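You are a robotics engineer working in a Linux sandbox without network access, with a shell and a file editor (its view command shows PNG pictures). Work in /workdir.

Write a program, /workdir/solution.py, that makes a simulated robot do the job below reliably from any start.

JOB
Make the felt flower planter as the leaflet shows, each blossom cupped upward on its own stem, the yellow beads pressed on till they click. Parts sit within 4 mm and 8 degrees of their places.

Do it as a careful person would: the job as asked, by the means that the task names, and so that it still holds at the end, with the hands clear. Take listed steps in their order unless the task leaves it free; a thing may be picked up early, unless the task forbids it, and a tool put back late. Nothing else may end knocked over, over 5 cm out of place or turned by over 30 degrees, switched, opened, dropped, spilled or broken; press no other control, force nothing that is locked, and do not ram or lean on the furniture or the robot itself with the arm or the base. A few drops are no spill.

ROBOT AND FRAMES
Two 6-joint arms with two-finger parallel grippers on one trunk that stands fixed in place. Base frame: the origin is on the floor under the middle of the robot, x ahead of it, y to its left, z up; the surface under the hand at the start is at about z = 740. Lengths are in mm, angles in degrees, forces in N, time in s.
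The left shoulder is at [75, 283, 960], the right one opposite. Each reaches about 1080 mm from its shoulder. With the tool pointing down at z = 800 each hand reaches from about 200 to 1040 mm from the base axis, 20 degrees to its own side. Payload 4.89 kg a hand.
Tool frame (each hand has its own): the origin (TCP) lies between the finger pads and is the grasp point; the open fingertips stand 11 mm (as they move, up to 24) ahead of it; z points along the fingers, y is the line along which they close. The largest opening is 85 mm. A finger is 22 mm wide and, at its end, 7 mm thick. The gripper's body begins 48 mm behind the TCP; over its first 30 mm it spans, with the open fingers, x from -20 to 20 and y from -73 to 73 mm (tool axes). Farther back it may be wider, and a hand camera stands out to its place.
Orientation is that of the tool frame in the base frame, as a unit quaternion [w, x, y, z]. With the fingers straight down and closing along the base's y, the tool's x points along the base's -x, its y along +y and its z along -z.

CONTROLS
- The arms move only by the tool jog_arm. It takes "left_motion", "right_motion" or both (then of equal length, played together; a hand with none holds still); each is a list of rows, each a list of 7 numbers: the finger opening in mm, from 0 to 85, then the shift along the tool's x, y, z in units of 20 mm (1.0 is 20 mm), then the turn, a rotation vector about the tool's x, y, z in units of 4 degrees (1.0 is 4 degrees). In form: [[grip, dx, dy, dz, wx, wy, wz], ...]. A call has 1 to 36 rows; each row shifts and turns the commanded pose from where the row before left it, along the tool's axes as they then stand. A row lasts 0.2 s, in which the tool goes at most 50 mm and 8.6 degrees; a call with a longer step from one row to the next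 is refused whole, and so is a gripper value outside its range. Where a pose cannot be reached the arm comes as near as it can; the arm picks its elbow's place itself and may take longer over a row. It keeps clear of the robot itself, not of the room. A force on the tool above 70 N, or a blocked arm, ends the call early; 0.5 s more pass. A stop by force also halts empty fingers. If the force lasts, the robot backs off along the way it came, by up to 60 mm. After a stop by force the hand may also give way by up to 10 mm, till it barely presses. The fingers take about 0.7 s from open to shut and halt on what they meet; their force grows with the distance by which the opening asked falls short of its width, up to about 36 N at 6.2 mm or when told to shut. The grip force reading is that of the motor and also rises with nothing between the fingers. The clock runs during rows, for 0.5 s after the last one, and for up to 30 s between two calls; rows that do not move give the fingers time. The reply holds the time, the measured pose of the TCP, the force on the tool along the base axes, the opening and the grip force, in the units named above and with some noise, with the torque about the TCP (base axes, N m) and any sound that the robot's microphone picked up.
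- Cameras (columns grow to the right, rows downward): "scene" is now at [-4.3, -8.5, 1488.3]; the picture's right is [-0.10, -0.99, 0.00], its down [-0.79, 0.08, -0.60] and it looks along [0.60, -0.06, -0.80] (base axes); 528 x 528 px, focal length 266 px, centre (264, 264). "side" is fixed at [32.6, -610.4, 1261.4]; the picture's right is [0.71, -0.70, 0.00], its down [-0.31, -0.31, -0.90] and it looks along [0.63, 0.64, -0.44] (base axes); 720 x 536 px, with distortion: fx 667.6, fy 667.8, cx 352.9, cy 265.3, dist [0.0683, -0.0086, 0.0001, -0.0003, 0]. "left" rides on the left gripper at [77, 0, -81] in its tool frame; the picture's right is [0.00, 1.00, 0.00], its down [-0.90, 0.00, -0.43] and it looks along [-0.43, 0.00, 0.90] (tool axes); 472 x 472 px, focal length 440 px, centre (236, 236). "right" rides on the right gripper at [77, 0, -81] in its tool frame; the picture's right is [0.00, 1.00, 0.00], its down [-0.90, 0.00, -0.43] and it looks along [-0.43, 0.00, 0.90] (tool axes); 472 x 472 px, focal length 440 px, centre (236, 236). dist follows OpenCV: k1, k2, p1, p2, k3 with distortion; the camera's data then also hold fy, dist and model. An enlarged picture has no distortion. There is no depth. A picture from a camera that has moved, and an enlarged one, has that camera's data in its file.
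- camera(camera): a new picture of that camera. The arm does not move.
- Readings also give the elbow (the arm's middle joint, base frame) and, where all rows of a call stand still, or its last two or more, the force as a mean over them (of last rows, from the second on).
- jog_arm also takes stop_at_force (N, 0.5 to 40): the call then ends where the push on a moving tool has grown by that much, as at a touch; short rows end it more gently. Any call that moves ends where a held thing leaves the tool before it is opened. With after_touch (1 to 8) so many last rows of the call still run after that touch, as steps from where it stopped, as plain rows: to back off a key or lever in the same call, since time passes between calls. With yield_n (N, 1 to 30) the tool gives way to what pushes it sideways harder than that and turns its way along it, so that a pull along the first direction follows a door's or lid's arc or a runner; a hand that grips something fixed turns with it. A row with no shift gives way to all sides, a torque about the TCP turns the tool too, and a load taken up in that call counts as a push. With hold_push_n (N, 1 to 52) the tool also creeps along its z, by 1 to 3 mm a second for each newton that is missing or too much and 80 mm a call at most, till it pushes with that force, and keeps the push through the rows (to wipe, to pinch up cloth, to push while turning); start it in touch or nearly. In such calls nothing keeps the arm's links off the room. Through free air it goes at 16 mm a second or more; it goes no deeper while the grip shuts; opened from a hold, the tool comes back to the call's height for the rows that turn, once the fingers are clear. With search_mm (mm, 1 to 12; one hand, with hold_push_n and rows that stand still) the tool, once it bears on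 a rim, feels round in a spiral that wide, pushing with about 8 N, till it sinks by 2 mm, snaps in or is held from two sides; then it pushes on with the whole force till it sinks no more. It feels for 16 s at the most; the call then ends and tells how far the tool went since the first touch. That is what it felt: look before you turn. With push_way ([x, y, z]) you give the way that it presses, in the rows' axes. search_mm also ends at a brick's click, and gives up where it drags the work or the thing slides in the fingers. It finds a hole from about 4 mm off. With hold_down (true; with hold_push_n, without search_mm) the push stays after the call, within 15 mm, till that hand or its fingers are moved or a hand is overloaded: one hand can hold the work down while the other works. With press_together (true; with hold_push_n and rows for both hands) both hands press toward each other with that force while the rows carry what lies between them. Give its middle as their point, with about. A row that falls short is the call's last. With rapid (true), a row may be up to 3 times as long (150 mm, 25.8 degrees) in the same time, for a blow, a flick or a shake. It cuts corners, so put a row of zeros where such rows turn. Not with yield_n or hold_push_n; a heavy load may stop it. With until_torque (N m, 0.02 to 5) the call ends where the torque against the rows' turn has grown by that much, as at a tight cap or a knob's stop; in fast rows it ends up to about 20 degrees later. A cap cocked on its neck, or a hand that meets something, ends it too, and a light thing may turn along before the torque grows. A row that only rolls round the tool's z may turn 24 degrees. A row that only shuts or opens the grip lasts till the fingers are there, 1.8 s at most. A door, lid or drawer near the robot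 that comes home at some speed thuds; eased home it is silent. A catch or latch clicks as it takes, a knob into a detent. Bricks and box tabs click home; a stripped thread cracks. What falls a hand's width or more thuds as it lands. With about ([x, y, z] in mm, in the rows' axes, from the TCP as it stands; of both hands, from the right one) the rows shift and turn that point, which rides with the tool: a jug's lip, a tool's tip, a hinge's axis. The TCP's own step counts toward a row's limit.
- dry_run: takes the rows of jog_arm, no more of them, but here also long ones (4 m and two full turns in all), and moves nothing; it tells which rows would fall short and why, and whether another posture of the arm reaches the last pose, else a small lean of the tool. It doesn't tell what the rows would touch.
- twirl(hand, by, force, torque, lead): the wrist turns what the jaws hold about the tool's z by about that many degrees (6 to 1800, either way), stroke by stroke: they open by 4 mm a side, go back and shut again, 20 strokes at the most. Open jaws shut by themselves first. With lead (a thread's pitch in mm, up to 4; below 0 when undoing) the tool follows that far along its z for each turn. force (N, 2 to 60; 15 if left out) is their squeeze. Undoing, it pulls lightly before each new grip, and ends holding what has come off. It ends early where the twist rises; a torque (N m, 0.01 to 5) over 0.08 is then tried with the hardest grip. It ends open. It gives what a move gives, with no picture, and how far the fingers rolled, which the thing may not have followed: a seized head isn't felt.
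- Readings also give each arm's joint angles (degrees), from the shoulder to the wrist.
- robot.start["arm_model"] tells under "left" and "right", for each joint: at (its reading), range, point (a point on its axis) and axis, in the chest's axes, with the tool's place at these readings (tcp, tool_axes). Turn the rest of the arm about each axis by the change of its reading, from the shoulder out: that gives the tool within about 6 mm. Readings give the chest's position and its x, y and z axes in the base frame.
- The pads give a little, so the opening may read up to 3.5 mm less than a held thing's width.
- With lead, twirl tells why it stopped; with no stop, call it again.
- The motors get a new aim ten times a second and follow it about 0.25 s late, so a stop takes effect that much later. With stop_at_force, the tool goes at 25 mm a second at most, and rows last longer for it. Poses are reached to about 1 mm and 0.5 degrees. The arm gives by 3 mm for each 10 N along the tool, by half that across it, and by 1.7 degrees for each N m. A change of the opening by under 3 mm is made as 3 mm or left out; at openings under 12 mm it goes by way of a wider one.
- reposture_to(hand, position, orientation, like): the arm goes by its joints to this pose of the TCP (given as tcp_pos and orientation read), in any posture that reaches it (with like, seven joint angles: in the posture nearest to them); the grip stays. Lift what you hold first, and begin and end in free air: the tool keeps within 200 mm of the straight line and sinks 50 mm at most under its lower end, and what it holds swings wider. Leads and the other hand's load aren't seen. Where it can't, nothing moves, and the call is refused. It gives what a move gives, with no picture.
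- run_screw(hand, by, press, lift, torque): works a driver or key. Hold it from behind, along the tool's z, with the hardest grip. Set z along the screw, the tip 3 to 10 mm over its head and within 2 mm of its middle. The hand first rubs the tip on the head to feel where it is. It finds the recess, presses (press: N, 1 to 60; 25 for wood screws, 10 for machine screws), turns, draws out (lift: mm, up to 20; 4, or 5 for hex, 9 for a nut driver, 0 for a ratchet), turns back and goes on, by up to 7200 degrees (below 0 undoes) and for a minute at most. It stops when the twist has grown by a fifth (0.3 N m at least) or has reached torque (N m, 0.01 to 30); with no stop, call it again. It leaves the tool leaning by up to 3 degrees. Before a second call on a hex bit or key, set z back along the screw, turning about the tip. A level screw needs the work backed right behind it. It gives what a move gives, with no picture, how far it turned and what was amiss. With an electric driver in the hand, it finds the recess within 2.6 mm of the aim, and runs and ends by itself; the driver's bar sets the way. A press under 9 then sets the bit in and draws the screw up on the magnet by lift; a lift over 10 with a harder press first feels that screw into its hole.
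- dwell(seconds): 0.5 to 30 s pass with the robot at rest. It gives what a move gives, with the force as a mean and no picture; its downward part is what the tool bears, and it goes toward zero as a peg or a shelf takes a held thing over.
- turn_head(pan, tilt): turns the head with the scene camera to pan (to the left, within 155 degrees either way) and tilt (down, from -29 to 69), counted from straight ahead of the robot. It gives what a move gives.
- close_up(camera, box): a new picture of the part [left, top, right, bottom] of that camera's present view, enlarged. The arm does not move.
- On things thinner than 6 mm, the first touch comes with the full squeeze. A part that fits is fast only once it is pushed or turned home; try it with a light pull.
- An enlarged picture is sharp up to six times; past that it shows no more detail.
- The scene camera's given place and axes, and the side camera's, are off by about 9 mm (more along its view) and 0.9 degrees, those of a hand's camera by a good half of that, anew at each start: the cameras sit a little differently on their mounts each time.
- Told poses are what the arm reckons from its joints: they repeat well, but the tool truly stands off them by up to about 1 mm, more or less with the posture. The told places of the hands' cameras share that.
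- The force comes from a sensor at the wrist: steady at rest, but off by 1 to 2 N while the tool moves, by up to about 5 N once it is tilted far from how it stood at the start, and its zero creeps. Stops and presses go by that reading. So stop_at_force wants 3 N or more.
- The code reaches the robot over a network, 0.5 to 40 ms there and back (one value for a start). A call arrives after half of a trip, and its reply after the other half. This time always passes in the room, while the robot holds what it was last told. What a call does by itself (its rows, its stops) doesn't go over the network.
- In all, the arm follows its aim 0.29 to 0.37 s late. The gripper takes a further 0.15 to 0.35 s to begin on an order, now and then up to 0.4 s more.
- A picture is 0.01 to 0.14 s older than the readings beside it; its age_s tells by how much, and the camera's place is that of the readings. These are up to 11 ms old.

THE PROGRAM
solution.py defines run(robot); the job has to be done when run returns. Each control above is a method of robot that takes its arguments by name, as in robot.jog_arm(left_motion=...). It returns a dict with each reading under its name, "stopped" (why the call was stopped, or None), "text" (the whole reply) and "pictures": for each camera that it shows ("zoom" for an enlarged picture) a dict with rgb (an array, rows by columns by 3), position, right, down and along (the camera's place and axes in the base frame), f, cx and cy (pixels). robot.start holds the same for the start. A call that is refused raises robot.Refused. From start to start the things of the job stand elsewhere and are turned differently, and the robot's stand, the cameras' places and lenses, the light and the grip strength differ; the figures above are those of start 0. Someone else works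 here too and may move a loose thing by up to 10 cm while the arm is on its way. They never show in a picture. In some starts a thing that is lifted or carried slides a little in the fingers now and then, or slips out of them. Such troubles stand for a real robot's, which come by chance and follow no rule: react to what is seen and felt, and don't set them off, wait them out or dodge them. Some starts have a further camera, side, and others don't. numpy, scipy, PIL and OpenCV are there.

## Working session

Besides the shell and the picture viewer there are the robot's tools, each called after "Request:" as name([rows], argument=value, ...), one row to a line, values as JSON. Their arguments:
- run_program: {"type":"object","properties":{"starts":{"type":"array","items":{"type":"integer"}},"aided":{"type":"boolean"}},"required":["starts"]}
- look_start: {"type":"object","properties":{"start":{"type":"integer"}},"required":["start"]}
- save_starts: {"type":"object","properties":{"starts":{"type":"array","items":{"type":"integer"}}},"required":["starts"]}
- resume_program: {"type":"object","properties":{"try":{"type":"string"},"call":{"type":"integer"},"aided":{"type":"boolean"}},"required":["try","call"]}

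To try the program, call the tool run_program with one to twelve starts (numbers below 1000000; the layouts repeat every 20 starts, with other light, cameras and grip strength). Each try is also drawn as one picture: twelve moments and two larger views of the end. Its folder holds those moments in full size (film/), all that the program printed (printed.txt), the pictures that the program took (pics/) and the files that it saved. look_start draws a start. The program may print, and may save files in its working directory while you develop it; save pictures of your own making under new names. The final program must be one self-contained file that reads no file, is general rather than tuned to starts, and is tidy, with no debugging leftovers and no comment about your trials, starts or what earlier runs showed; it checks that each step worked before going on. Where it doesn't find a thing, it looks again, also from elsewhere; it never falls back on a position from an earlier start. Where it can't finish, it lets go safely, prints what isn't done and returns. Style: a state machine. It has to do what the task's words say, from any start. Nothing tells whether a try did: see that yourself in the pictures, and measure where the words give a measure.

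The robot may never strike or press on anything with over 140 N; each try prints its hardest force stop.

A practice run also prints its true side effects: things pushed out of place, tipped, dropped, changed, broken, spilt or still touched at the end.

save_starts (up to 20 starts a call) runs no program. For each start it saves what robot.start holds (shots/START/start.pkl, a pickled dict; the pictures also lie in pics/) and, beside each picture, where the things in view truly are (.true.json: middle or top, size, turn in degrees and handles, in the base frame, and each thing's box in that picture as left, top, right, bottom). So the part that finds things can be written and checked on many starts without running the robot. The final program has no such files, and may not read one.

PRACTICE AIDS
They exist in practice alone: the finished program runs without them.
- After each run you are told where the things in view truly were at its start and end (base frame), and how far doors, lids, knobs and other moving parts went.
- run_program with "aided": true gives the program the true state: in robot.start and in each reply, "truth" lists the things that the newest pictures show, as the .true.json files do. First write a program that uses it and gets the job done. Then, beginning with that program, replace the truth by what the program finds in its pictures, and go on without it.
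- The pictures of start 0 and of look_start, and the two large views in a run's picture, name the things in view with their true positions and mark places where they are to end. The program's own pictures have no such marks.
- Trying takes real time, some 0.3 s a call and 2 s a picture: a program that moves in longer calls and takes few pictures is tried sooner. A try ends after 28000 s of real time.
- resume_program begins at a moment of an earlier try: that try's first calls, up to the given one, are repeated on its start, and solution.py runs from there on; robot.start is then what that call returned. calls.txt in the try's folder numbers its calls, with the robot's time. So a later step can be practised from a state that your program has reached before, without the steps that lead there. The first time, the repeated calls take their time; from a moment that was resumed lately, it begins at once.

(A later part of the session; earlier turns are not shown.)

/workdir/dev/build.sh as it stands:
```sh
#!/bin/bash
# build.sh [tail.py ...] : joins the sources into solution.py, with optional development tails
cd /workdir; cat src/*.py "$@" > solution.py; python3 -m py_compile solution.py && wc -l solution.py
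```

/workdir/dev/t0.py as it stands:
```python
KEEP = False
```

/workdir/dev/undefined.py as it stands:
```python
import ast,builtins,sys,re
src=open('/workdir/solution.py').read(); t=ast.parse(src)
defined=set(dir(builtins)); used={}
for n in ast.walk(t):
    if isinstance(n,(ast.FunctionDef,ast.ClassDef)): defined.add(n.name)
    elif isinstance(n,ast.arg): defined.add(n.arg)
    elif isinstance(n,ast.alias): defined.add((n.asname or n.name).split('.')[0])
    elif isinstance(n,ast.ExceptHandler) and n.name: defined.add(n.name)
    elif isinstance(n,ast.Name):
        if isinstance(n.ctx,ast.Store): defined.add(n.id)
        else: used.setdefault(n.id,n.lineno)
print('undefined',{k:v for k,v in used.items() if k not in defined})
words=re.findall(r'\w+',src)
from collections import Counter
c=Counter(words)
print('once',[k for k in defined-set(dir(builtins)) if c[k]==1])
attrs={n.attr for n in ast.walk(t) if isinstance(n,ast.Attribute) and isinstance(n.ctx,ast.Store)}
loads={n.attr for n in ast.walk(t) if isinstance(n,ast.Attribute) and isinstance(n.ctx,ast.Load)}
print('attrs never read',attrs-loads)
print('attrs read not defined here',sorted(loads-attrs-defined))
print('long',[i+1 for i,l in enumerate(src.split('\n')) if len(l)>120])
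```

```bash
cd /workdir; cat src/f_planning.py
```

```text
# ---------------------------------------------------------------------------------------------
# Room to move
# ---------------------------------------------------------------------------------------------

WRIST_RADIUS, HANDS_APART = 62.0, 260.0
HOLDER_POINTS = np.vstack([ring(radius, z, 8) + spot for spot in HOLDERS['large'] + HOLDERS['small']
                           for radius, z in ((6, -5), (6, 0), (2, 4), (2, 8))]
                          + [ring(2, z, 4) + spot for spot in BEAD_PEGS for z in (3, 7)])


def box_gap(points, boxes, weights=(1, 1, 1)):
    """The least distance between the points and the boxes; below zero inside one."""
    gaps = np.maximum(boxes[:, 0] - points[:, None], points[:, None] - boxes[:, 1]) * weights
    return float((np.linalg.norm(gaps.clip(0), axis=2) + gaps.max(2).clip(max=0)).min(initial=np.inf))


@lru_cache(maxsize=None)
def hand_model(opening):
    """The hand's boxes and points on them."""
    boxes = hand_boxes(opening)
    return boxes, np.array([point for box in boxes for point in itertools.product(*np.linspace(*box, 3).T)])


class Room:
    """Tells how much room a hand and its load have among the fixtures, the leaflet and some points."""

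    def __init__(self, kit, points, leaflet_foot):
        self.to_kit, self.leaflet_foot = inverse(kit), leaflet_foot
        self.points = np.vstack([carry(kit, HOLDER_POINTS), *points])
        self.tree = cKDTree(self.points)
        self.reached = {}

    def from_fixtures(self, points):
        """Heights are known better than places, so a gap beneath the points counts for more."""
        local = carry(self.to_kit, points)
        height, slope = local[:, 2] - TABLE_TOP, np.radians(LEAFLET_SLOPE)
        before_leaflet = (self.leaflet_foot - local[:, 0]) * np.cos(slope) + height * np.sin(slope)
        return min(box_gap(local, FIXTURES, (1, 1, 2.5)), np.maximum(before_leaflet, height - LEAFLET_HEIGHT).min())

    def for_points(self, points):
        return min(self.tree.query(points)[0].min(), self.from_fixtures(points))

    def beside(self, points):
        """How far the points of a lying part are from what rises beside it."""
        local = carry(self.to_kit, points)
        walls = FIXTURES[FIXTURES[:, 1, 2] > local[:, 2].min() + 4]
        return min(self.tree.query(points)[0].min(), box_gap(local, walls))

    def for_hand(self, tool, opening):
        boxes, points = hand_model(round(opening))
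        near = self.points[self.tree.query_ball_point(carry(tool, (0, 0, -70)), 150)]
        return min(box_gap(carry(inverse(tool), near), boxes), self.from_fixtures(carry(tool, points)))

    def for_arm(self, arm, tool):
        room = self.for_hand(tool, max(arm.gap, arm.grip))
        if arm.load:
            load = carry(tool @ arm.hold, arm.load.shape.points)
            room = min(room, self.for_points(np.vstack([load, load - Z * SLIDES[arm.load.kind]])))
        return room

    def reaches(self, arm, tool):
        """Whether the arm reaches the pose with its wrist clear, and away from the parked hand."""
        solution = arm.linkage.solve(inverse(arm.bias) @ tool)
        if solution is None or any(alike(tool, other) for other in arm.unreached):
            return False
        wrist = solution[1][3:]
        from_parked = np.vstack([wrist, place(tool)])[:, :2] - place(arm.parking)[:2] * (1, -1)
        if np.linalg.norm(from_parked, axis=1).min() < HANDS_APART:
            return False
        skin = (wrist[:, None] + WRIST_RADIUS * np.r_[np.eye(3), -np.eye(3)]).reshape(-1, 3)
        return self.tree.query(wrist)[0].min() > WRIST_RADIUS and self.from_fixtures(skin) > 0

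    def reaches_down(self, arm, tool):
        """Whether the arm reaches the pose and can come down to it from above and behind."""
        key = arm.name, tool.tobytes()
        if key not in self.reached:
            self.reached[key] = all(self.reaches(arm, hovering(tool, *way)) for way in ((30, 130), (0, 130), (0, 0)))
        return self.reached[key]

    def route(self, arm, target):
        """Tool poses up, across and down to the target, as low as is safe."""
        start = arm.aim
        ends = min(self.for_arm(arm, start), self.for_arm(arm, target))
        ways = [(start, target, min(ends - 0.5, 14.0))] if ends > 5 else []
        for level in max(start[2, 3], target[2, 3]) + np.arange(0, 260, 15):
            ways.append((raised(start, level - start[2, 3]), raised(target, level - target[2, 3]), 14.0))
        for first, last, needed in ways:
            if (all(self.for_arm(arm, tool) >= needed for tool in [first] + between(first, last, 12))
                    and all(self.reaches(arm, tool) for tool in between(first, last, 80)[::-2])):
                legs = [between(a, b, 40) + [b] for a, b in ((start, first), (first, last), (last, target))
                        if not np.allclose(a, b, atol=1e-3)]
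                return sum(legs, []) or [target]
        raise Trouble(f'the {arm.name} arm has no clear way')


# ---------------------------------------------------------------------------------------------
# Grasps
# ---------------------------------------------------------------------------------------------

PICK_TILTS = (0, -14, 14, -28, 28, -40, 42, 52, 62)
PUT_TILTS = (-48, -38, -28, -14, 0, 14, 28, 42, 52, 62, 68)
# Where on a pad a part may be held: how far behind its tip, and how far from its middle line.
PAD_SPOTS = ([(depth, 0) for depth in (8, 5.5, 3.3, 1.3)]
             + [(depth, side * aside) for depth, aside in ((6, 5), (3.3, 6.5), (2.2, 8.5), (1, 9.8)) for side in (-1, 1)])


@dataclass
class Move:
    """A way to take a part: the frames it may be taken in and put down in, and how the fingers hold it.

    hold is the part's pose in the tool's frame, and width what lies between the pads.
    """

    sources: list
    goals: Iterable
    hold: np.ndarray
    width: float
    cost: float = 0.0
    home: bool = True

    @property
    def open(self):
        return max(self.width + 12, 20.0)

    @property
    def release(self):
        return max(self.width + 7, 16.0)


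@dataclass
class Plan:
    """Which arm makes which move, from where to where."""

    arm: Arm
    move: Move
    source: np.ndarray
    goal: np.ndarray
    cost: float

    @property
    def pick(self):
        return self.source @ inverse(self.move.hold)


def gripping(at_pads, width, depth, aside):
    """The tool pose that has the point at_pads so far behind the fingertips and off the pads' middle line."""
    return at_pads @ shift(-aside, 0, depth - tip_reach(width))


def spun(frame, period):
    """The frames that a part of this period can't be told from."""
    return [frame @ turn(Z * spin) for spin in np.arange(0, 360, period or 15)]


def moves_upright(part, home):
    """The ways to take an upright part along its axis to its place."""
    def move(width, height, depth, spin=0.0, off_axis=0.0, aside=0.0, tilt=0.0, cost=0.0):
        tool = gripping(tool_pose(turn(Z * spin)[:3, 1] * off_axis + Z * height, spin, tilt), width, depth, aside)
        return Move(spun(part.frame, part.period), spun(home, part.period), inverse(tool), width, cost + abs(tilt) / 5)

    if part.kind == 'leaf':
        return [move(4, 48, 10, spin=90)]
    if part.kind == 'stem':
        return [move(16, part.shape.top - PIN - 6, 14, tilt=tilt) for tilt in (0, 14, 26)]
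    if part.kind == 'bead':
        return [move(2 * BEAD_RADIUS, BEAD_HEIGHT / 2, 3, aside=aside, cost=abs(aside) / 2) for aside in (0, -6, 6)]
    # One pad meets one petal of a blossom and the other meets two.
    middle, radius = PETALS[part.kind][:2]
    one, two = middle + radius, middle * np.cos(np.radians(36)) + radius
    height = 2.0 if part.kind == 'large' else 4.6
    return [move(one + two, height + higher, 0, spin, side * (one - two) / 2, cost=3 * higher)
            for higher in (0, 3.5) for spin, side in ((0, -1), (180, 1))]


def grip_lines(part):
    """Where else the pads can meet the part: a point and a direction in its frame, the width there and a cost."""
    up = part.frame[2, :3]
    across = [unit(np.cross(Z, up))] if abs(up[2]) < 0.98 else ring(1, count=24)[:12] @ part.frame[:3, :3]
    if part.kind == 'leaf':
        return [(Z * 45, Y, 24.5, 0), (Z * 48, X, 4, 0)] + [(Z * 19, way, 12, 3) for way in across]
    if part.kind == 'stem':
        seat = part.shape.top - PIN
        return [(Z * z, way, width, cost) for z, width, cost in ((seat - 6, 16, 0), (seat - 38, 8, 0.5), (25, 8, 3))
                for way in across]
    if part.kind == 'bead':
        return [(part.shape.middle, way, 2 * BEAD_RADIUS, 0) for way in across] + [(part.shape.middle, Z, BEAD_HEIGHT, 3)]
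    # Across the two petals that flank a third.
    middle, radius, curve, rise = PETALS[part.kind]
    along, half = middle * np.cos(np.radians(72)), middle * np.sin(np.radians(72)) + radius
    height = rise + curve * (along ** 2 + half ** 2) + 0.5
    return [(carry(petal, (along, 0, height)), petal[:3, 1], 2 * half, 0) for petal in spun(turn(Z * -90), 72)]


def holds(part, room):
    """The ways in which the fingers have room to take the part as it lies, as moves that have no goal yet."""
    found = []
    for (point, way, width, cost), side, tilt in itertools.product(grip_lines(part), (1, -1), PICK_TILTS):
        way = side * part.frame[:3, :3] @ way
        if abs(way[2]) > 0.65:
            continue
        # Felt that is taken by its rim may lie a little aslant between level fingers.
        if width > 20 and abs(way[2]) < 0.3:
            width, way = width * length(way[:2]), unit(way * (1, 1, 0))
        down = unit(np.cross(way, np.cross(way, Z)))
        at_pads = pose(carry(part.frame, point), np.c_[np.cross(way, down), way, down]) @ turn(Y * tilt)
        for depth, aside in PAD_SPOTS:
            tool = gripping(at_pads, width, depth, aside)
            move = Move([part.frame], [], inverse(tool) @ part.frame, width,
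                        cost + 7 / min(depth, 11 - abs(aside)) + abs(tilt) / 60 + 4 * abs(way[2]))
            if (room.for_hand(tool, width) > 1 and any(rate_stands(room, move.sources, move.hold, move.open))
                    and box_gap(carry(move.hold, part.shape.points), hand_model(round(width + 4))[0]) > 0):
                found.append(move)
    return found


def moves_tilted(part, moves, home):
    """Those of the holds that take a leaf or a stem to its hole with its foot in the camera's sight."""
    return [replace(move, goals=spun(home, part.period), cost=move.cost + 6 * move.hold[0, 2] ** 2)
            for move in moves if move.hold[0, 2] < 0.1 and move.hold[2, 2] < -0.6]


def moves_aside(part, moves, spots):
    """The ways to put the part down on a spare spot: a leaf or a stem lying flat, anything else upright."""
    def goals(frame):
        # What doesn't stand has its axis along the board's edge, which leaves room for a leaning hand.
        yaws = np.arange(0, 360, 30) if lean(frame) < 30 else np.array([-90, 90]) - bearing(frame[:3, 2])
        return (spot @ turn(Z * yaw) @ frame for spot in spots for yaw in yaws)

    def laid(move, tilt):
        tool = tool_pose((0, 0, 0), 0, tilt)
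        frame = tool @ move.hold
        lowest = carry(frame, part.shape.points)[:, 2].min()
        fall = max(lowest - carry(tool, hand_model(round(move.width))[1])[:, 2].min() + 0.6, 0)
        frame = pose((*-carry(frame, part.shape.middle)[:2], fall - lowest)) @ frame
        amiss = abs(lean(frame) - 90) if part.kind in ('leaf', 'stem') else lean(frame)
        # Short of standing on its rim, a blossom topples onto its foot.
        cost = amiss / 15 + 15 * (amiss > 90) + 0.8 * max(amiss - 80, 0) if part.blossom else amiss / 4
        cost += move.cost + abs(tilt) / 60 + fall * (0.3 if part.blossom else 1.5)
        return replace(move, goals=goals(frame), cost=cost, home=False)

    return [best for move in moves
            for best in sorted((laid(move, tilt) for tilt in PUT_TILTS), key=lambda each: each.cost)[:2]]


def rate_stands(room, frames, hold, opening):
    """The frames at which the hand has room to come down on the part, each with its tool pose and a cost."""
    for frame in frames:
        tool = frame @ inverse(hold)
        if tool[2, 2] < -0.3 and abs(yaw_of(tool)) < 166:
            gap = room.for_hand(tool, opening)
            if gap > 1:
                gap = min(gap, *(room.for_hand(raised(tool, by), opening) for by in (12, 25, 45, 70, 100)))
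            if gap > 1:
                yield frame, tool, 12 / min(gap, 10) + max(abs(yaw_of(tool)) - 110, 0) / 30


class Planner:
    """Chooses among moves. The first arm is preferred; variety adds chance to the costs, for trying another way."""

    def __init__(self, arms, pick_room, put_room, variety=0.0):
        self.arms, self.pick_room, self.put_room, self.variety = arms, pick_room, put_room, variety

    def chance(self):
        return RANDOM.uniform(0, self.variety)

    def plan(self, move):
        """The cheapest way for an arm to make the move, or None."""
        picks = list(rate_stands(self.pick_room, move.sources, move.hold, move.open))
        if not any(self.pick_room.reaches_down(arm, pick) for _, pick, _ in picks for arm in self.arms):
            return None
        puts, options = rate_stands(self.put_room, move.goals, move.hold, move.release), []
        for (source, pick, pick_cost), (goal, put, put_cost) in itertools.product(picks, puts):
            cost = move.cost + pick_cost + put_cost + abs(yaw_of(put) - yaw_of(pick)) / 120
            for rank, arm in enumerate(self.arms):
                way = length(place(pick) - place(arm.parking)) / 400 + abs(yaw_of(pick) - yaw_of(arm.aim)) / 240
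                options.append((Plan(arm, move, source, goal, cost + way + 0.4 * rank + self.chance()), pick, put))
        return next((plan for plan, pick, put in sorted(options, key=lambda option: option[0].cost)
                     if self.pick_room.reaches_down(plan.arm, pick) and self.put_room.reaches_down(plan.arm, put)), None)

    def best(self, moves):
        """The best of the first few moves that can be made, cheapest first, or None."""
        plans = map(self.plan, sorted(moves, key=lambda move: move.cost + self.chance()))
        return min(itertools.islice(filter(None, plans), 6), key=lambda plan: plan.cost + self.chance(), default=None)


# ---------------------------------------------------------------------------------------------
# Dragging a part out of a tight spot
# ---------------------------------------------------------------------------------------------

ROLLING = ('stem', 'bead')
DRAG_TILTS = (0, 20, -20, 35, -35, 48, -48, 60)
DRAG_APPROACH = 70.0


def clearing_strokes(part, room):
    """The shifts that take a lying part farther into the open, the best first."""
    points = part.points()
    now, gains = room.beside(points), []
    for way, size in itertools.product(ring(1, count=16), (16,) if part.kind in ROLLING else (25, 45, 65)):
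        gaps = [room.beside(points + way * gone) for gone in np.linspace(0, size, 12)]
        if min(gaps) > min(now, 2) - 1 and gaps[-1] > now + 3:
            gains.append((min(gaps[-1], 30) - 0.1 * size, way * size))
    return [stroke for _, stroke in sorted(gains, key=lambda pair: -pair[0])]


def bearing_down(part, stroke):
    """Tool poses whose shut fingertips rest on the part, the best first."""
    if part.kind in ROLLING:
        # It rolls back under the fingertips, so it starts as near to their leading edge as can be.
        spots = [part.shape.middle if part.kind == 'bead' else Z * (part.shape.top - PIN - 38)]
        stances = [(bearing(side * stroke), 0, -side * ahead) for ahead in (6, 2, -2, -5, -7) for side in (1, -1)]
    else:
        spots = [piece.mean(0) for piece in part.shape.pieces]
        stances = [(yaw, tilt, -11 * np.sign(tilt)) for tilt in DRAG_TILTS for yaw in range(-150, 151, 30)]
    return [gripping(tool_pose(spot + Z * 4, yaw, tilt), 0, 0, aside)
            for yaw, tilt, aside in stances for spot in carry(part.frame, spots) if abs(yaw) < 166]


def plan_drag(arms, part, room):
    """An arm, the tool pose at which it bears on the part and a stroke, or None."""
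    for stroke in clearing_strokes(part, room)[:12]:
        for tool in bearing_down(part, stroke):
            path = [pose(stroke * share) @ tool for share in np.linspace(0, 1, 6)]
            backs = [raised(end, 8) @ shift(z=-DRAG_APPROACH * share)
                     for share in np.linspace(0, 1, 6) for end in (tool, path[-1])]
            above = [raised(back, by) for by in (15, 35, 60, 100) for back in backs[-2:]]
            if all(room.for_hand(each, 0) > 1.5 for each in path + backs + above):
                for arm in arms:
                    if all(room.reaches(arm, each) for each in (tool, path[-1], above[-1])):
                        return arm, tool, stroke
    return None
```

```bash
cd /workdir; cat src/a_geometry.py src/b_kit.py
```

```text
"""Builds the felt flower planter: leaves, stems, large and small blossoms, then the beads.

Lengths are in mm and angles in degrees. A pose is a 4 x 4 matrix. Every part has its own frame,
with z along its axis and the origin at its foot.
"""
import itertools
from collections import Counter
from contextlib import suppress
from dataclasses import dataclass, replace
from enum import Enum, auto
from functools import lru_cache
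from typing import Iterable

import cv2
import numpy as np
from scipy.optimize import least_squares, linear_sum_assignment
from scipy.spatial import cKDTree
from scipy.spatial.transform import Rotation

# ---------------------------------------------------------------------------------------------
# Poses
# ---------------------------------------------------------------------------------------------

X, Y, Z = np.eye(3)
RANDOM = np.random.default_rng(0)


def pose(at=(0, 0, 0), axes=np.eye(3)):
    frame = np.eye(4)
    frame[:3, :3], frame[:3, 3] = axes, at
    return frame


def shift(x=0.0, y=0.0, z=0.0):
    return pose((x, y, z))


def turn(rotation_vector):
    return pose(axes=cv2.Rodrigues(np.radians(np.asarray(rotation_vector, float)))[0])


def rotation_vector(frame):
    return Rotation.from_matrix(frame[:3, :3]).as_rotvec(degrees=True)


def inverse(frame):
    return pose(-frame[:3, :3].T @ frame[:3, 3], frame[:3, :3].T)


def carry(frame, points):
    return np.asarray(points, float) @ frame[:3, :3].T + frame[:3, 3]


def place(frame):
    return frame[:3, 3].copy()


def length(vector):
    return float(np.linalg.norm(vector))


def unit(vector):
    return vector / max(length(vector), 1e-9)


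def angle_between(a, b):
    return float(np.degrees(np.arctan2(length(np.cross(a, b)), a @ b)))


def swing(a, b):
    """The shortest turn that takes direction a to direction b."""
    axis = np.cross(a, b)
    return turn(unit(axis if length(axis) > 1e-9 else X) * angle_between(a, b))


def lean(frame):
    return angle_between(frame[:3, 2], Z)


def heading(frame):
    """The turn about z that is left once the frame is stood upright."""
    return bearing((swing(frame[:3, 2], Z) @ frame)[:3, 0])


def wrap(angle, period=360.0):
    return (angle + period / 2) % period - period / 2


def leaning(at, yaw, slope):
    """A frame whose z leans by slope toward its own -x, as seen from above."""
    return pose(at) @ turn(Z * yaw) @ turn(Y * -slope)


def bearing(vector):
    return float(np.degrees(np.arctan2(vector[1], vector[0])))


def ring(radius, z=0.0, count=32):
    angles = np.linspace(0, 2 * np.pi, count, endpoint=False)
    return np.c_[radius * np.cos(angles), radius * np.sin(angles), np.full(count, float(z))]


def lathe(*profile):
    return np.vstack([ring(radius, z) for z, radius in profile])


def corners(low, high):
    return np.array(list(itertools.product(*zip(low, high))), float)


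# ---------------------------------------------------------------------------------------------
# The kit. Its frame lies in the middle of the planter's top, with x away from the bow.
# ---------------------------------------------------------------------------------------------

# The leaflet's flowers from left to right: stem, large blossom, small blossom.
FLOWERS = (('short', 'purple', 'white'), ('long', 'pink', 'purple'),
           ('short', 'blue', 'pink'), ('long', 'white', 'blue'))
KINDS = ('leaf', 'stem', 'large', 'small', 'bead')
BLOSSOM_COLOURS = ('pink', 'purple', 'blue', 'white')

COLUMNS = (105.0, 35.0, -35.0, -105.0)
LEAF_ROW, STEM_ROW = -22.0, 18.0
HOLES = np.array([(x, y, 0.0) for x in (LEAF_ROW, STEM_ROW) for y in COLUMNS])
EYELET_RADII = (5.0,) * 4 + (6.0,) * 4
TABLE_TOP, BOARD_TOP, RACK_TOP, STAND_TOP = -43.0, -34.0, -18.0, -24.8

# Boxes (low corner, high corner), the highest first: planter, two racks, board, table.
FIXTURES = np.array([((-42.5, -140, -60), (42.5, 140, 0)),
                     ((120, -110, -60), (150, 110, RACK_TOP)),
                     ((120, 149, -60), (150, 327, RACK_TOP)),
                     ((-90, -340, -60), (170, 340, BOARD_TOP)),
                     ((-900, -1500, -200), (900, 1500, TABLE_TOP))], float)
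LABEL = (-88, 186, BOARD_TOP), (-68, 335, BOARD_TOP)
# The leaflet leans back behind the board; its foot is given from the nearest to the farthest it may stand.
LEAFLET_FEET, LEAFLET_SLOPE, LEAFLET_HEIGHT = (188.0, 197.0, 208.0, 225.0), 20.0, 280.0

# Where the board holds the parts' feet.
HOLDERS = {'leaf': [(135, y, -32.0) for y in (90, 30, -30, -90)],
           'stem': [(135, y, BOARD_TOP) for y in (310, 262, 214, 166)],
           'large': [(x, y, STAND_TOP) for x in (53, -35) for y in (293, 205)],
           'small': [(x, y, STAND_TOP) for x in (35, -40) for y in (-200, -278)]}
BEAD_PEGS = [(114, y, BOARD_TOP) for y in (-165, -213, -261, -309)]

LEAF_DEPTH, STEM_DEPTH, PIN, FELT = 14.0, 20.0, 16.0, 3.0
STEM_LENGTHS = {'short': 105.0, 'long': 140.0}
# The radius at which the petals' middles lie, a petal's radius, and the cup's curvature and rise.
PETALS = {'large': (18.4, 10.65, 0.0075, 0.8), 'small': (12.3, 7.15, 0.0238, -0.3)}
BLADE = ((26, 3.8), (30, 7.3), (35, 10.3), (40, 11.9), (45, 12.4), (50, 11.6), (55, 10.0), (60, 7.4),
         (65, 4.3), (71, 0.4))
BEAD_HEIGHT, BEAD_RADIUS = 14.5, 7.5
# How far a part may slide down in the fingers before it leaves them.
SLIDES = {'leaf': 24, 'stem': 18, 'large': 4, 'small': 4, 'bead': 7}
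FACE_AREAS = {'leaf': 750, 'stem': 1100, 'large': 2050, 'small': 930, 'bead': 200}


class Shape:
    """Convex pieces with their colours, and marks: rings that show as edges, with the way they face."""

    def __init__(self, pieces, colours, marks=()):
        self.pieces, self.colours, self.marks = pieces, colours, list(marks)
        heights = np.vstack(pieces)[:, 2]
        self.middle = Z * (heights.min() + heights.max()) / 2
        self.top, self.size = heights.max(), np.ptp(np.vstack(pieces), axis=0).max()
        self.points = np.vstack([piece[::2] for piece in pieces] + [np.outer(np.arange(0, self.top, 5), Z)])


def leaf_shape(sunk=False):
    blade = np.array([(x, side * half, z) for x in (-2, 2) for side in (-1, 1) for z, half in BLADE], float)
    collar = lathe((LEAF_DEPTH, 6), (25.2, 6), (26, 5.2))
    peg = lathe((0, 2), (1.5, 3), (LEAF_DEPTH, 3))
    return Shape([blade] if sunk else [blade, collar, peg], ['green', 'wood', 'wood'])


def stem_shape(size, seen_from=0.0):
    """Seen at a slant, a stem has a sheen that leaves it only greenish."""
    top = STEM_LENGTHS[size]
    seat = top - PIN
    pin = lathe((max(seat, seen_from), 2.5), (top - 2.5, 2.5), (top, 1.5))
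    if seen_from > seat:
        return Shape([pin], ['greenish'])
    foot = ((seen_from, 4),) if seen_from else ((0, 3), (1.5, 4))
    shaft, head = lathe(*foot, (seat - 20, 4)), lathe((seat - 20, 4), (seat - 12, 8), (seat, 8))
    return Shape([shaft, head, pin], ['greenish'] * 3)


def blossom_shape(kind, colour):
    middle, radius, curve, rise = PETALS[kind]
    pieces = [lathe((1, 0.7 * middle), (FELT, 0.7 * middle))]
    for k in range(5):
        rim = carry(turn(Z * (72 * k - 90)), ring(radius) + X * middle)
        rim[:, 2] = rise + curve * (rim ** 2).sum(1)
        pieces.append(np.vstack([rim, rim + Z * FELT]))
    return Shape(pieces, [colour] * 6, [(ring(3.0, FELT + 0.3), Z), (ring(3.0), -Z)])


def bead_shape():
    """Its foot is the flat end with the chamfered hole; the other end is domed."""
    body = lathe((0, 5.5), (2.7, BEAD_RADIUS), (9.5, BEAD_RADIUS), (13.5, 6), (BEAD_HEIGHT, 2))
    return Shape([body], ['yellow'], [(ring(6, 13.5), Z), (ring(5.5), -Z), (ring(3.5), -Z)])


def eyelet_shape(number):
    return Shape([ring(EYELET_RADII[number])], ['brass'])


@dataclass(eq=False)
class Part:
    """kind is one of KINDS; sort is a stem's size or a blossom's colour."""

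    kind: str
    sort: str
    column: int
    frame: np.ndarray = None
    rests: str = 'loose'        # in its 'holder', 'loose', in the 'hand', or 'fitted' to the planter
    last_seen: np.ndarray = None
    clicked: bool = False
    done: bool = False

    def __post_init__(self):
        self.shape = self.seen_shape(free=True)

    def __str__(self):
        noun = 'blossom' if self.blossom else ''
        words = (self.kind, self.sort, noun) if self.blossom else (self.sort, self.kind)
        return ' '.join(filter(None, words)) + f' of flower {self.column + 1}'

    @property
    def blossom(self):
        return self.kind in PETALS

    @property
    def colour(self):
        return self.sort if self.blossom else 'yellow' if self.kind == 'bead' else 'green'

    @property
    def period(self):
        """The turn about its axis after which the part looks the same; 0 for a round one."""
        return 72.0 if self.blossom else 180.0 if self.kind == 'leaf' else 0.0

    def seen_shape(self, free=False):
        """The shape without what is sunk in a hole."""
        sunk = not free and self.rests in ('holder', 'fitted')
        if self.kind == 'leaf':
            return leaf_shape(sunk)
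        if self.kind == 'stem':
            return stem_shape(self.sort, sunk * (STEM_DEPTH if self.rests == 'fitted' else RACK_TOP - BOARD_TOP))
        return blossom_shape(self.kind, self.sort) if self.blossom else bead_shape()

    def held_shapes(self, way, ratio):
        """How it may look in fingers that close along way. A leaf is squashed to about the ratio."""
        if self.kind != 'leaf':
            return [self.shape]
        edge_on = int(abs(way[0]) > 0.8)
        pieces, colours = self.shape.pieces[edge_on:], self.shape.colours[edge_on:]
        return [Shape([piece - np.outer(piece @ way, way) * (1 - left) for piece in pieces], colours)
                for left in np.clip(ratio, 0.63, 0.95) + np.array([0, -0.05, 0.05])]

    @property
    def goal(self):
        """Where the part's foot belongs, in the kit's frame."""
        y = COLUMNS[self.column]
        if self.kind == 'leaf':
            return shift(LEAF_ROW, y, -LEAF_DEPTH)
        if self.kind == 'stem':
            return shift(STEM_ROW, y, -STEM_DEPTH)
        return shift(STEM_ROW, y, STEM_LENGTHS[FLOWERS[self.column][0]] - STEM_DEPTH - self.travel)

    @property
    def travel(self):
        """How far the part goes from where it first meets its hole or pin till it is home."""
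        return {'leaf': LEAF_DEPTH, 'stem': STEM_DEPTH, 'large': PIN, 'small': PIN - FELT,
                'bead': PIN - 2 * FELT}[self.kind]

    def bears(self, other):
        """Whether the other part belongs on top of this one."""
        return self.column == other.column and self.kind != 'leaf' and KINDS.index(self.kind) < KINDS.index(other.kind)

    def points(self):
        return carry(self.frame, self.shape.points)

    def pieces(self):
        return [carry(self.frame, piece) for piece in self.shape.pieces]

    def gap_to(self, other):
        return cKDTree(self.points()).query(other.points())[0].min()

    def middle(self):
        return carry(self.frame, self.shape.middle)

    def posed(self, middle, yaw, slope):
        return leaning(middle, yaw, slope) @ pose(-self.shape.middle)

    def lose(self):
        self.last_seen = self.last_seen if self.frame is None else self.middle()
        self.frame, self.rests = None, 'loose'


def parts_in_order():
    """The parts in the leaflet's order; within a step the low flowers come first."""
    columns = sorted(range(4), key=lambda column: STEM_LENGTHS[FLOWERS[column][0]])
    return ([Part('leaf', '', column) for column in range(4)]
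            + [Part(kind, FLOWERS[column][k], column) for k, kind in enumerate(KINDS[1:4]) for column in columns]
            + [Part('bead', '', column) for column in columns])
```

```bash
cd /workdir; dev/build.sh dev/dbg.py dev/t0.py; python3 dev/undefined.py
```

```text
2143 solution.py
undefined {'STOP': 2103}
once ['find_kit', 'drag', 'choose', 'verify', 'finish', '__str__', 'insert', '__post_init__', 'os']
attrs never read set()
attrs read not defined here ['GaussianBlur', 'INTER_LINEAR', 'MORPH_CLOSE', 'MORPH_ELLIPSE', 'MORPH_OPEN', 'Refused', 'Rodrigues', 'T', 'accumulate', 'add', 'allclose', 'append', 'arange', 'arctan2', 'argmax', 'argmin', 'argwhere', 'array', 'as_matrix', 'as_rotvec', 'asarray', 'ascontiguousarray', 'astype', 'bincount', 'broadcast_arrays', 'c_', 'ceil', 'chain', 'circle', 'clip', 'close_up', 'concatenate', 'connectedComponents', 'convexHull', 'copy', 'cov', 'cross', 'cumsum', 'default_rng', 'degrees', 'dilate', 'dump', 'eigvalsh', 'exp', 'eye', 'fillConvexPoly', 'flatnonzero', 'float32', 'from_matrix', 'from_quat', 'full', 'fun', 'geomspace', 'get', 'getStructuringElement', 'gradient', 'hstack', 'hypot', 'imencode', 'imwrite', 'inf', 'int32', 'isin', 'islice', 'items', 'jog_arm', 'join', 'linalg', 'linspace', 'log', 'maximum', 'mean', 'median', 'minimum', 'morphologyEx', 'moveaxis', 'ndarray', 'norm', 'ones', 'outer', 'partition', 'percentile', 'pi', 'pinv', 'pop', 'process_time', 'product', 'ptp', 'putText', 'query', 'query_ball_point', 'r_', 'radians', 'random', 'ravel', 'reduce', 'remap', 'reshape', 'reverse', 'roll', 'searchsorted', 'set_printoptions', 'sign', 'split', 'sqrt', 'stack', 'startswith', 'strip', 'take_along_axis', 'tanh', 'tobytes', 'tolist', 'turn_head', 'uint8', 'uniform', 'unique', 'unravel_index', 'upper', 'values', 'vstack',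 'where', 'zeros']
long [356, 791, 1174, 1256, 1348, 1621, 2058, 2059, 2062, 2076, 2083, 2084, 2090, 2100, 2101, 2102, 2140]
```

Request:
run_program(starts=[24,38,36,18,19,20])

```text
start 24: the program ran to its end; ended at 548 s after 386 calls; force stops 0; side effects: none; picture: runs/022_start24/film.png
truly, at the start (base frame, mm): short stem middle [740.0, 260.0, 802.0], turned -90.0 degrees; felt leaf middle [740.0, 40.0, 786.0], turned -90.0 degrees; large purple blossom middle [570.0, 241.0, 764.0], turned -90.0 degrees; small white blossom middle [640.0, -329.0, 764.0], turned -90.0 degrees; long stem middle [740.0, 212.0, 819.0], turned -90.0 degrees; felt leaf middle [740.0, -20.0, 786.0], turned -90.0 degrees; large pink blossom middle [658.0, 241.0, 764.0], turned -90.0 degrees; small purple blossom middle [565.0, -251.0, 764.0], turned -90.0 degrees; short stem middle [740.0, 116.0, 802.0], turned -90.0 degrees; felt leaf middle [740.0, -80.0, 786.0], turned -90.0 degrees; large blue blossom middle [570.0, 153.0, 764.0], turned -90.0 degrees; small pink blossom middle [640.0, -251.0, 764.0], turned -90.0 degrees; long stem middle [740.0, 164.0, 819.0], turned -90.0 degrees; felt leaf middle [740.0, -140.0, 786.0], turned -90.0 degrees; large white blossom middle [658.0, 153.0, 764.0], turned -90.0 degrees; small blue blossom middle [565.0, -329.0, 764.0], turned -90.0 degrees
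truly, at the end (base frame, mm): short stem middle [623.0, 55.0, 816.0], turned -90.0 degrees; felt leaf middle [583.0, 55.0, 804.0], turned -90.0 degrees; large purple blossom middle [624.0, 53.0, 858.0], turned -90.0 degrees; small white blossom middle [623.0, 54.0, 861.0], turned -89.0 degrees; long stem middle [623.0, -15.0, 833.0], turned -90.0 degrees; felt leaf middle [583.0, -15.0, 804.0], turned -90.0 degrees; large pink blossom middle [623.0, -17.0, 893.0], turned -90.0 degrees; small purple blossom middle [623.0, -16.0, 896.0], turned -90.0 degrees; short stem middle [623.0, -85.0, 816.0], turned -90.0 degrees; felt leaf middle [583.0, -85.0, 804.0], turned -90.0 degrees; large blue blossom middle [623.0, -86.0, 858.0], turned -90.0 degrees; small pink blossom middle [623.0, -86.0, 861.0], turned -89.0 degrees; long stem middle [623.0, -155.0, 833.0], turned -90.0 degrees; felt leaf middle [583.0, -155.0, 804.0], turned -90.0 degrees; large white blossom middle [623.0, -157.0, 893.0], turned -90.0 degrees; small blue blossom middle [623.0, -156.0, 896.0], turned -89.0 degrees
The planter is finished.

start 38: the program ran to its end; ended at 1127 s after 632 calls; force stops 0; side effects: none; picture: runs/022_start38/film.png
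truly, at the start (base frame, mm): short stem middle [740.0, 160.0, 802.0], turned -90.0 degrees; felt leaf middle [740.0, -60.0, 786.0], turned -90.0 degrees; large purple blossom middle [570.0, 141.0, 764.0], turned -90.0 degrees; small white blossom middle [640.0, -429.0, 764.0], turned -90.0 degrees; long stem middle [740.0, 112.0, 819.0], turned -90.0 degrees; felt leaf middle [740.0, -120.0, 786.0], turned -90.0 degrees; large pink blossom middle [658.0, 141.0, 764.0], turned -90.0 degrees; small purple blossom middle [565.0, -351.0, 764.0], turned -90.0 degrees; short stem middle [740.0, 16.0, 802.0], turned -90.0 degrees; felt leaf middle [740.0, -180.0, 786.0], turned -90.0 degrees; large blue blossom middle [570.0, 53.0, 764.0], turned -90.0 degrees; small pink blossom middle [640.0, -351.0, 764.0], turned -90.0 degrees; long stem middle [740.0, 64.0, 819.0], turned -90.0 degrees; felt leaf middle [740.0, -240.0, 786.0], turned -90.0 degrees; large white blossom middle [658.0, 53.0, 764.0], turned -90.0 degrees; small blue blossom middle [565.0, -429.0, 764.0], turned -90.0 degrees
truly, at the end (base frame, mm): short stem middle [623.0, -45.0, 816.0], turned -90.0 degrees; felt leaf middle [583.0, -45.0, 804.0], turned -90.0 degrees; large purple blossom middle [623.0, -47.0, 858.0], turned -93.0 degrees; small white blossom middle [623.0, -46.0, 861.0], turned -89.0 degrees; long stem middle [623.0, -115.0, 833.0], turned -90.0 degrees; felt leaf middle [583.0, -115.0, 804.0], turned -90.0 degrees; large pink blossom middle [623.0, -117.0, 893.0], turned -90.0 degrees; small purple blossom middle [623.0, -117.0, 896.0], turned -89.0 degrees; short stem middle [623.0, -185.0, 816.0], turned -90.0 degrees; felt leaf middle [583.0, -185.0, 804.0], turned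 -90.0 degrees; large blue blossom middle [623.0, -187.0, 858.0], turned -90.0 degrees; small pink blossom middle [623.0, -186.0, 861.0], turned -90.0 degrees; long stem middle [623.0, -255.0, 833.0], turned -90.0 degrees; felt leaf middle [668.0, -276.0, 754.0], turned -19.0 degrees; large white blossom middle [623.0, -257.0, 893.0], turned -90.0 degrees; small blue blossom middle [623.0, -256.0, 896.0], turned -90.0 degrees
leaf of flower 4: the right arm was stopped: stopped in row 7 (right hand): the held thing left the tool; the commanded pose is now the measured one
Not done: leaf of flower 4

start 36: the program ran to its end; ended at 591 s after 396 calls; force stops 0; side effects: none; picture: runs/022_start36/film.png
truly, at the start (base frame, mm): short stem middle [690.0, 160.0, 802.0], turned -90.0 degrees; felt leaf middle [690.0, -60.0, 786.0], turned -90.0 degrees; large purple blossom middle [520.0, 141.0, 764.0], turned -90.0 degrees; small white blossom middle [590.0, -429.0, 764.0], turned -90.0 degrees; long stem middle [690.0, 112.0, 819.0], turned -90.0 degrees; felt leaf middle [690.0, -120.0, 786.0], turned -90.0 degrees; large pink blossom middle [608.0, 141.0, 764.0], turned -90.0 degrees; small purple blossom middle [515.0, -351.0, 764.0], turned -90.0 degrees; short stem middle [690.0, 16.0, 802.0], turned -90.0 degrees; felt leaf middle [690.0, -180.0, 786.0], turned -90.0 degrees; large blue blossom middle [520.0, 53.0, 764.0], turned -90.0 degrees; small pink blossom middle [590.0, -351.0, 764.0], turned -90.0 degrees; long stem middle [690.0, 64.0, 819.0], turned -90.0 degrees; felt leaf middle [690.0, -240.0, 786.0], turned -90.0 degrees; large white blossom middle [608.0, 53.0, 764.0], turned -90.0 degrees; small blue blossom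 middle [515.0, -429.0, 764.0], turned -90.0 degrees
truly, at the end (base frame, mm): short stem middle [573.0, -45.0, 816.0], turned -90.0 degrees; felt leaf middle [533.0, -45.0, 804.0], turned -90.0 degrees; large purple blossom middle [573.0, -47.0, 858.0], turned -90.0 degrees; small white blossom middle [573.0, -46.0, 861.0], turned -90.0 degrees; long stem middle [573.0, -115.0, 833.0], turned -90.0 degrees; felt leaf middle [533.0, -115.0, 804.0], turned -90.0 degrees; large pink blossom middle [573.0, -117.0, 893.0], turned -90.0 degrees; small purple blossom middle [573.0, -116.0, 896.0], turned -90.0 degrees; short stem middle [573.0, -185.0, 816.0], turned -90.0 degrees; felt leaf middle [533.0, -185.0, 804.0], turned -90.0 degrees; large blue blossom middle [573.0, -187.0, 858.0], turned -90.0 degrees; small pink blossom middle [574.0, -186.0, 861.0], turned -90.0 degrees; long stem middle [573.0, -255.0, 833.0], turned -90.0 degrees; felt leaf middle [533.0, -255.0, 804.0], turned -90.0 degrees; large white blossom middle [573.0, -256.0, 893.0], turned -90.0 degrees; small blue blossom middle [573.0, -256.0, 896.0], turned -92.0 degrees
The planter is finished.

start 18: the program ran to its end; ended at 695 s after 465 calls; force stops 0; side effects: none; picture: runs/022_start18/film.png
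truly, at the start (base frame, mm): short stem middle [740.0, 160.0, 802.0], turned -90.0 degrees; felt leaf middle [740.0, -60.0, 786.0], turned -90.0 degrees; large purple blossom middle [570.0, 141.0, 764.0], turned -90.0 degrees; small white blossom middle [640.0, -429.0, 764.0], turned -90.0 degrees; long stem middle [740.0, 112.0, 819.0], turned -90.0 degrees; felt leaf middle [740.0, -120.0, 786.0], turned -90.0 degrees; large pink blossom middle [658.0, 141.0, 764.0], turned -90.0 degrees; small purple blossom middle [565.0, -351.0, 764.0], turned -90.0 degrees; short stem middle [740.0, 16.0, 802.0], turned -90.0 degrees; felt leaf middle [740.0, -180.0, 786.0], turned -90.0 degrees; large blue blossom middle [570.0, 53.0, 764.0], turned -90.0 degrees; small pink blossom middle [640.0, -351.0, 764.0], turned -90.0 degrees; long stem middle [740.0, 64.0, 819.0], turned -90.0 degrees; felt leaf middle [740.0, -240.0, 786.0], turned -90.0 degrees; large white blossom middle [658.0, 53.0, 764.0], turned -90.0 degrees; small blue blossom middle [565.0, -429.0, 764.0], turned -90.0 degrees
truly, at the end (base frame, mm): short stem middle [623.0, -45.0, 816.0], turned -90.0 degrees; felt leaf middle [583.0, -45.0, 804.0], turned -90.0 degrees; large purple blossom middle [623.0, -47.0, 858.0], turned -90.0 degrees; small white blossom middle [623.0, -46.0, 861.0], turned -90.0 degrees; long stem middle [623.0, -115.0, 833.0], turned -82.0 degrees; felt leaf middle [583.0, -115.0, 804.0], turned -90.0 degrees; large pink blossom middle [623.0, -116.0, 893.0], turned -90.0 degrees; small purple blossom middle [623.0, -116.0, 896.0], turned -90.0 degrees; short stem middle [623.0, -185.0, 816.0], turned -90.0 degrees; felt leaf middle [583.0, -185.0, 804.0], turned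 -90.0 degrees; large blue blossom middle [623.0, -187.0, 858.0], turned -91.0 degrees; small pink blossom middle [623.0, -186.0, 861.0], turned -89.0 degrees; long stem middle [623.0, -255.0, 833.0], turned -90.0 degrees; felt leaf middle [583.0, -255.0, 804.0], turned -90.0 degrees; large white blossom middle [623.0, -257.0, 893.0], turned -90.0 degrees; small blue blossom middle [623.0, -256.0, 896.0], turned -90.0 degrees
long stem of flower 2: it stopped 20 mm short
small white blossom of flower 1: the right arm was stopped: stopped in row 5 (right hand): the held thing left the tool; the commanded pose is now the measured one
small white blossom of flower 1: it is not where it was in the fingers
small white blossom of flower 1: it is not where it was in the fingers
small white blossom of flower 1: it is not where it was in the fingers
small white blossom of flower 1: it is not where it was in the fingers
small white blossom of flower 1: it is not where it was in the fingers
small white blossom of flower 1: it is not where it was in the fingers
small white blossom of flower 1: it is not where it was in the fingers
small white blossom of flower 1: it is not where it was in the fingers
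small white blossom of flower 1: it is not where it was in the fingers
small white blossom of flower 1: it is not where it was in the fingers
small white blossom of flower 1: it is not where it was in the fingers
The planter is finished.

start 19: the program ran to its end; ended at 561 s after 385 calls; force stops 0; side effects: none; picture: runs/022_start19/film.png
truly, at the start (base frame, mm): short stem middle [740.0, 210.0, 802.0], turned -90.0 degrees; felt leaf middle [740.0, -10.0, 786.0], turned -90.0 degrees; large purple blossom middle [570.0, 191.0, 764.0], turned -90.0 degrees; small white blossom middle [640.0, -379.0, 764.0], turned -90.0 degrees; long stem middle [740.0, 162.0, 819.0], turned -90.0 degrees; felt leaf middle [740.0, -70.0, 786.0], turned -90.0 degrees; large pink blossom middle [658.0, 191.0, 764.0], turned -90.0 degrees; small purple blossom middle [565.0, -301.0, 764.0], turned -90.0 degrees; short stem middle [740.0, 66.0, 802.0], turned -90.0 degrees; felt leaf middle [740.0, -130.0, 786.0], turned -90.0 degrees; large blue blossom middle [570.0, 103.0, 764.0], turned -90.0 degrees; small pink blossom middle [640.0, -301.0, 764.0], turned -90.0 degrees; long stem middle [740.0, 114.0, 819.0], turned -90.0 degrees; felt leaf middle [740.0, -190.0, 786.0], turned -90.0 degrees; large white blossom middle [658.0, 103.0, 764.0], turned -90.0 degrees; small blue blossom middle [565.0, -379.0, 764.0], turned -90.0 degrees
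truly, at the end (base frame, mm): short stem middle [623.0, 5.0, 816.0], turned -91.0 degrees; felt leaf middle [583.0, 5.0, 804.0], turned -90.0 degrees; large purple blossom middle [623.0, 3.0, 858.0], turned -91.0 degrees; small white blossom middle [623.0, 4.0, 861.0], turned -91.0 degrees; long stem middle [623.0, -65.0, 833.0], turned -91.0 degrees; felt leaf middle [583.0, -65.0, 804.0], turned -91.0 degrees; large pink blossom middle [623.0, -67.0, 893.0], turned -90.0 degrees; small purple blossom middle [623.0, -66.0, 896.0], turned -90.0 degrees; short stem middle [623.0, -135.0, 816.0], turned -90.0 degrees; felt leaf middle [583.0, -135.0, 804.0], turned -89.0 degrees; large blue blossom middle [623.0, -137.0, 858.0], turned -90.0 degrees; small pink blossom middle [623.0, -136.0, 861.0], turned -89.0 degrees; long stem middle [623.0, -205.0, 833.0], turned -90.0 degrees; felt leaf middle [583.0, -205.0, 804.0], turned -90.0 degrees; large white blossom middle [623.0, -207.0, 893.0], turned -90.0 degrees; small blue blossom middle [623.0, -206.0, 896.0], turned -90.0 degrees
The planter is finished.

start 20: the program ran to its end; ended at 556 s after 382 calls; force stops 0; side effects: none; picture: runs/022_start20/film.png
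truly, at the start (base frame, mm): short stem middle [690.0, 260.0, 802.0], turned -90.0 degrees; felt leaf middle [690.0, 40.0, 786.0], turned -90.0 degrees; large purple blossom middle [520.0, 241.0, 764.0], turned -90.0 degrees; small white blossom middle [590.0, -329.0, 764.0], turned -90.0 degrees; long stem middle [690.0, 212.0, 819.0], turned -90.0 degrees; felt leaf middle [690.0, -20.0, 786.0], turned -90.0 degrees; large pink blossom middle [608.0, 241.0, 764.0], turned -90.0 degrees; small purple blossom middle [515.0, -251.0, 764.0], turned -90.0 degrees; short stem middle [690.0, 116.0, 802.0], turned -90.0 degrees; felt leaf middle [690.0, -80.0, 786.0], turned -90.0 degrees; large blue blossom middle [520.0, 153.0, 764.0], turned -90.0 degrees; small pink blossom middle [590.0, -251.0, 764.0], turned -90.0 degrees; long stem middle [690.0, 164.0, 819.0], turned -90.0 degrees; felt leaf middle [690.0, -140.0, 786.0], turned -90.0 degrees; large white blossom middle [608.0, 153.0, 764.0], turned -90.0 degrees; small blue blossom middle [515.0, -329.0, 764.0], turned -90.0 degrees
truly, at the end (base frame, mm): short stem middle [573.0, 55.0, 816.0], turned -90.0 degrees; felt leaf middle [533.0, 55.0, 804.0], turned -90.0 degrees; large purple blossom middle [573.0, 53.0, 858.0], turned -90.0 degrees; small white blossom middle [573.0, 54.0, 861.0], turned -90.0 degrees; long stem middle [573.0, -15.0, 833.0], turned -90.0 degrees; felt leaf middle [533.0, -15.0, 804.0], turned -90.0 degrees; large pink blossom middle [573.0, -17.0, 893.0], turned -90.0 degrees; small purple blossom middle [573.0, -16.0, 896.0], turned -90.0 degrees; short stem middle [573.0, -85.0, 816.0], turned -89.0 degrees; felt leaf middle [533.0, -85.0, 804.0], turned -90.0 degrees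; large blue blossom middle [573.0, -87.0, 858.0], turned -90.0 degrees; small pink blossom middle [573.0, -86.0, 861.0], turned -88.0 degrees; long stem middle [573.0, -155.0, 833.0], turned -90.0 degrees; felt leaf middle [533.0, -155.0, 804.0], turned -89.0 degrees; large white blossom middle [573.0, -156.0, 893.0], turned -91.0 degrees; small blue blossom middle [573.0, -156.0, 896.0], turned -90.0 degrees
The planter is finished.
```

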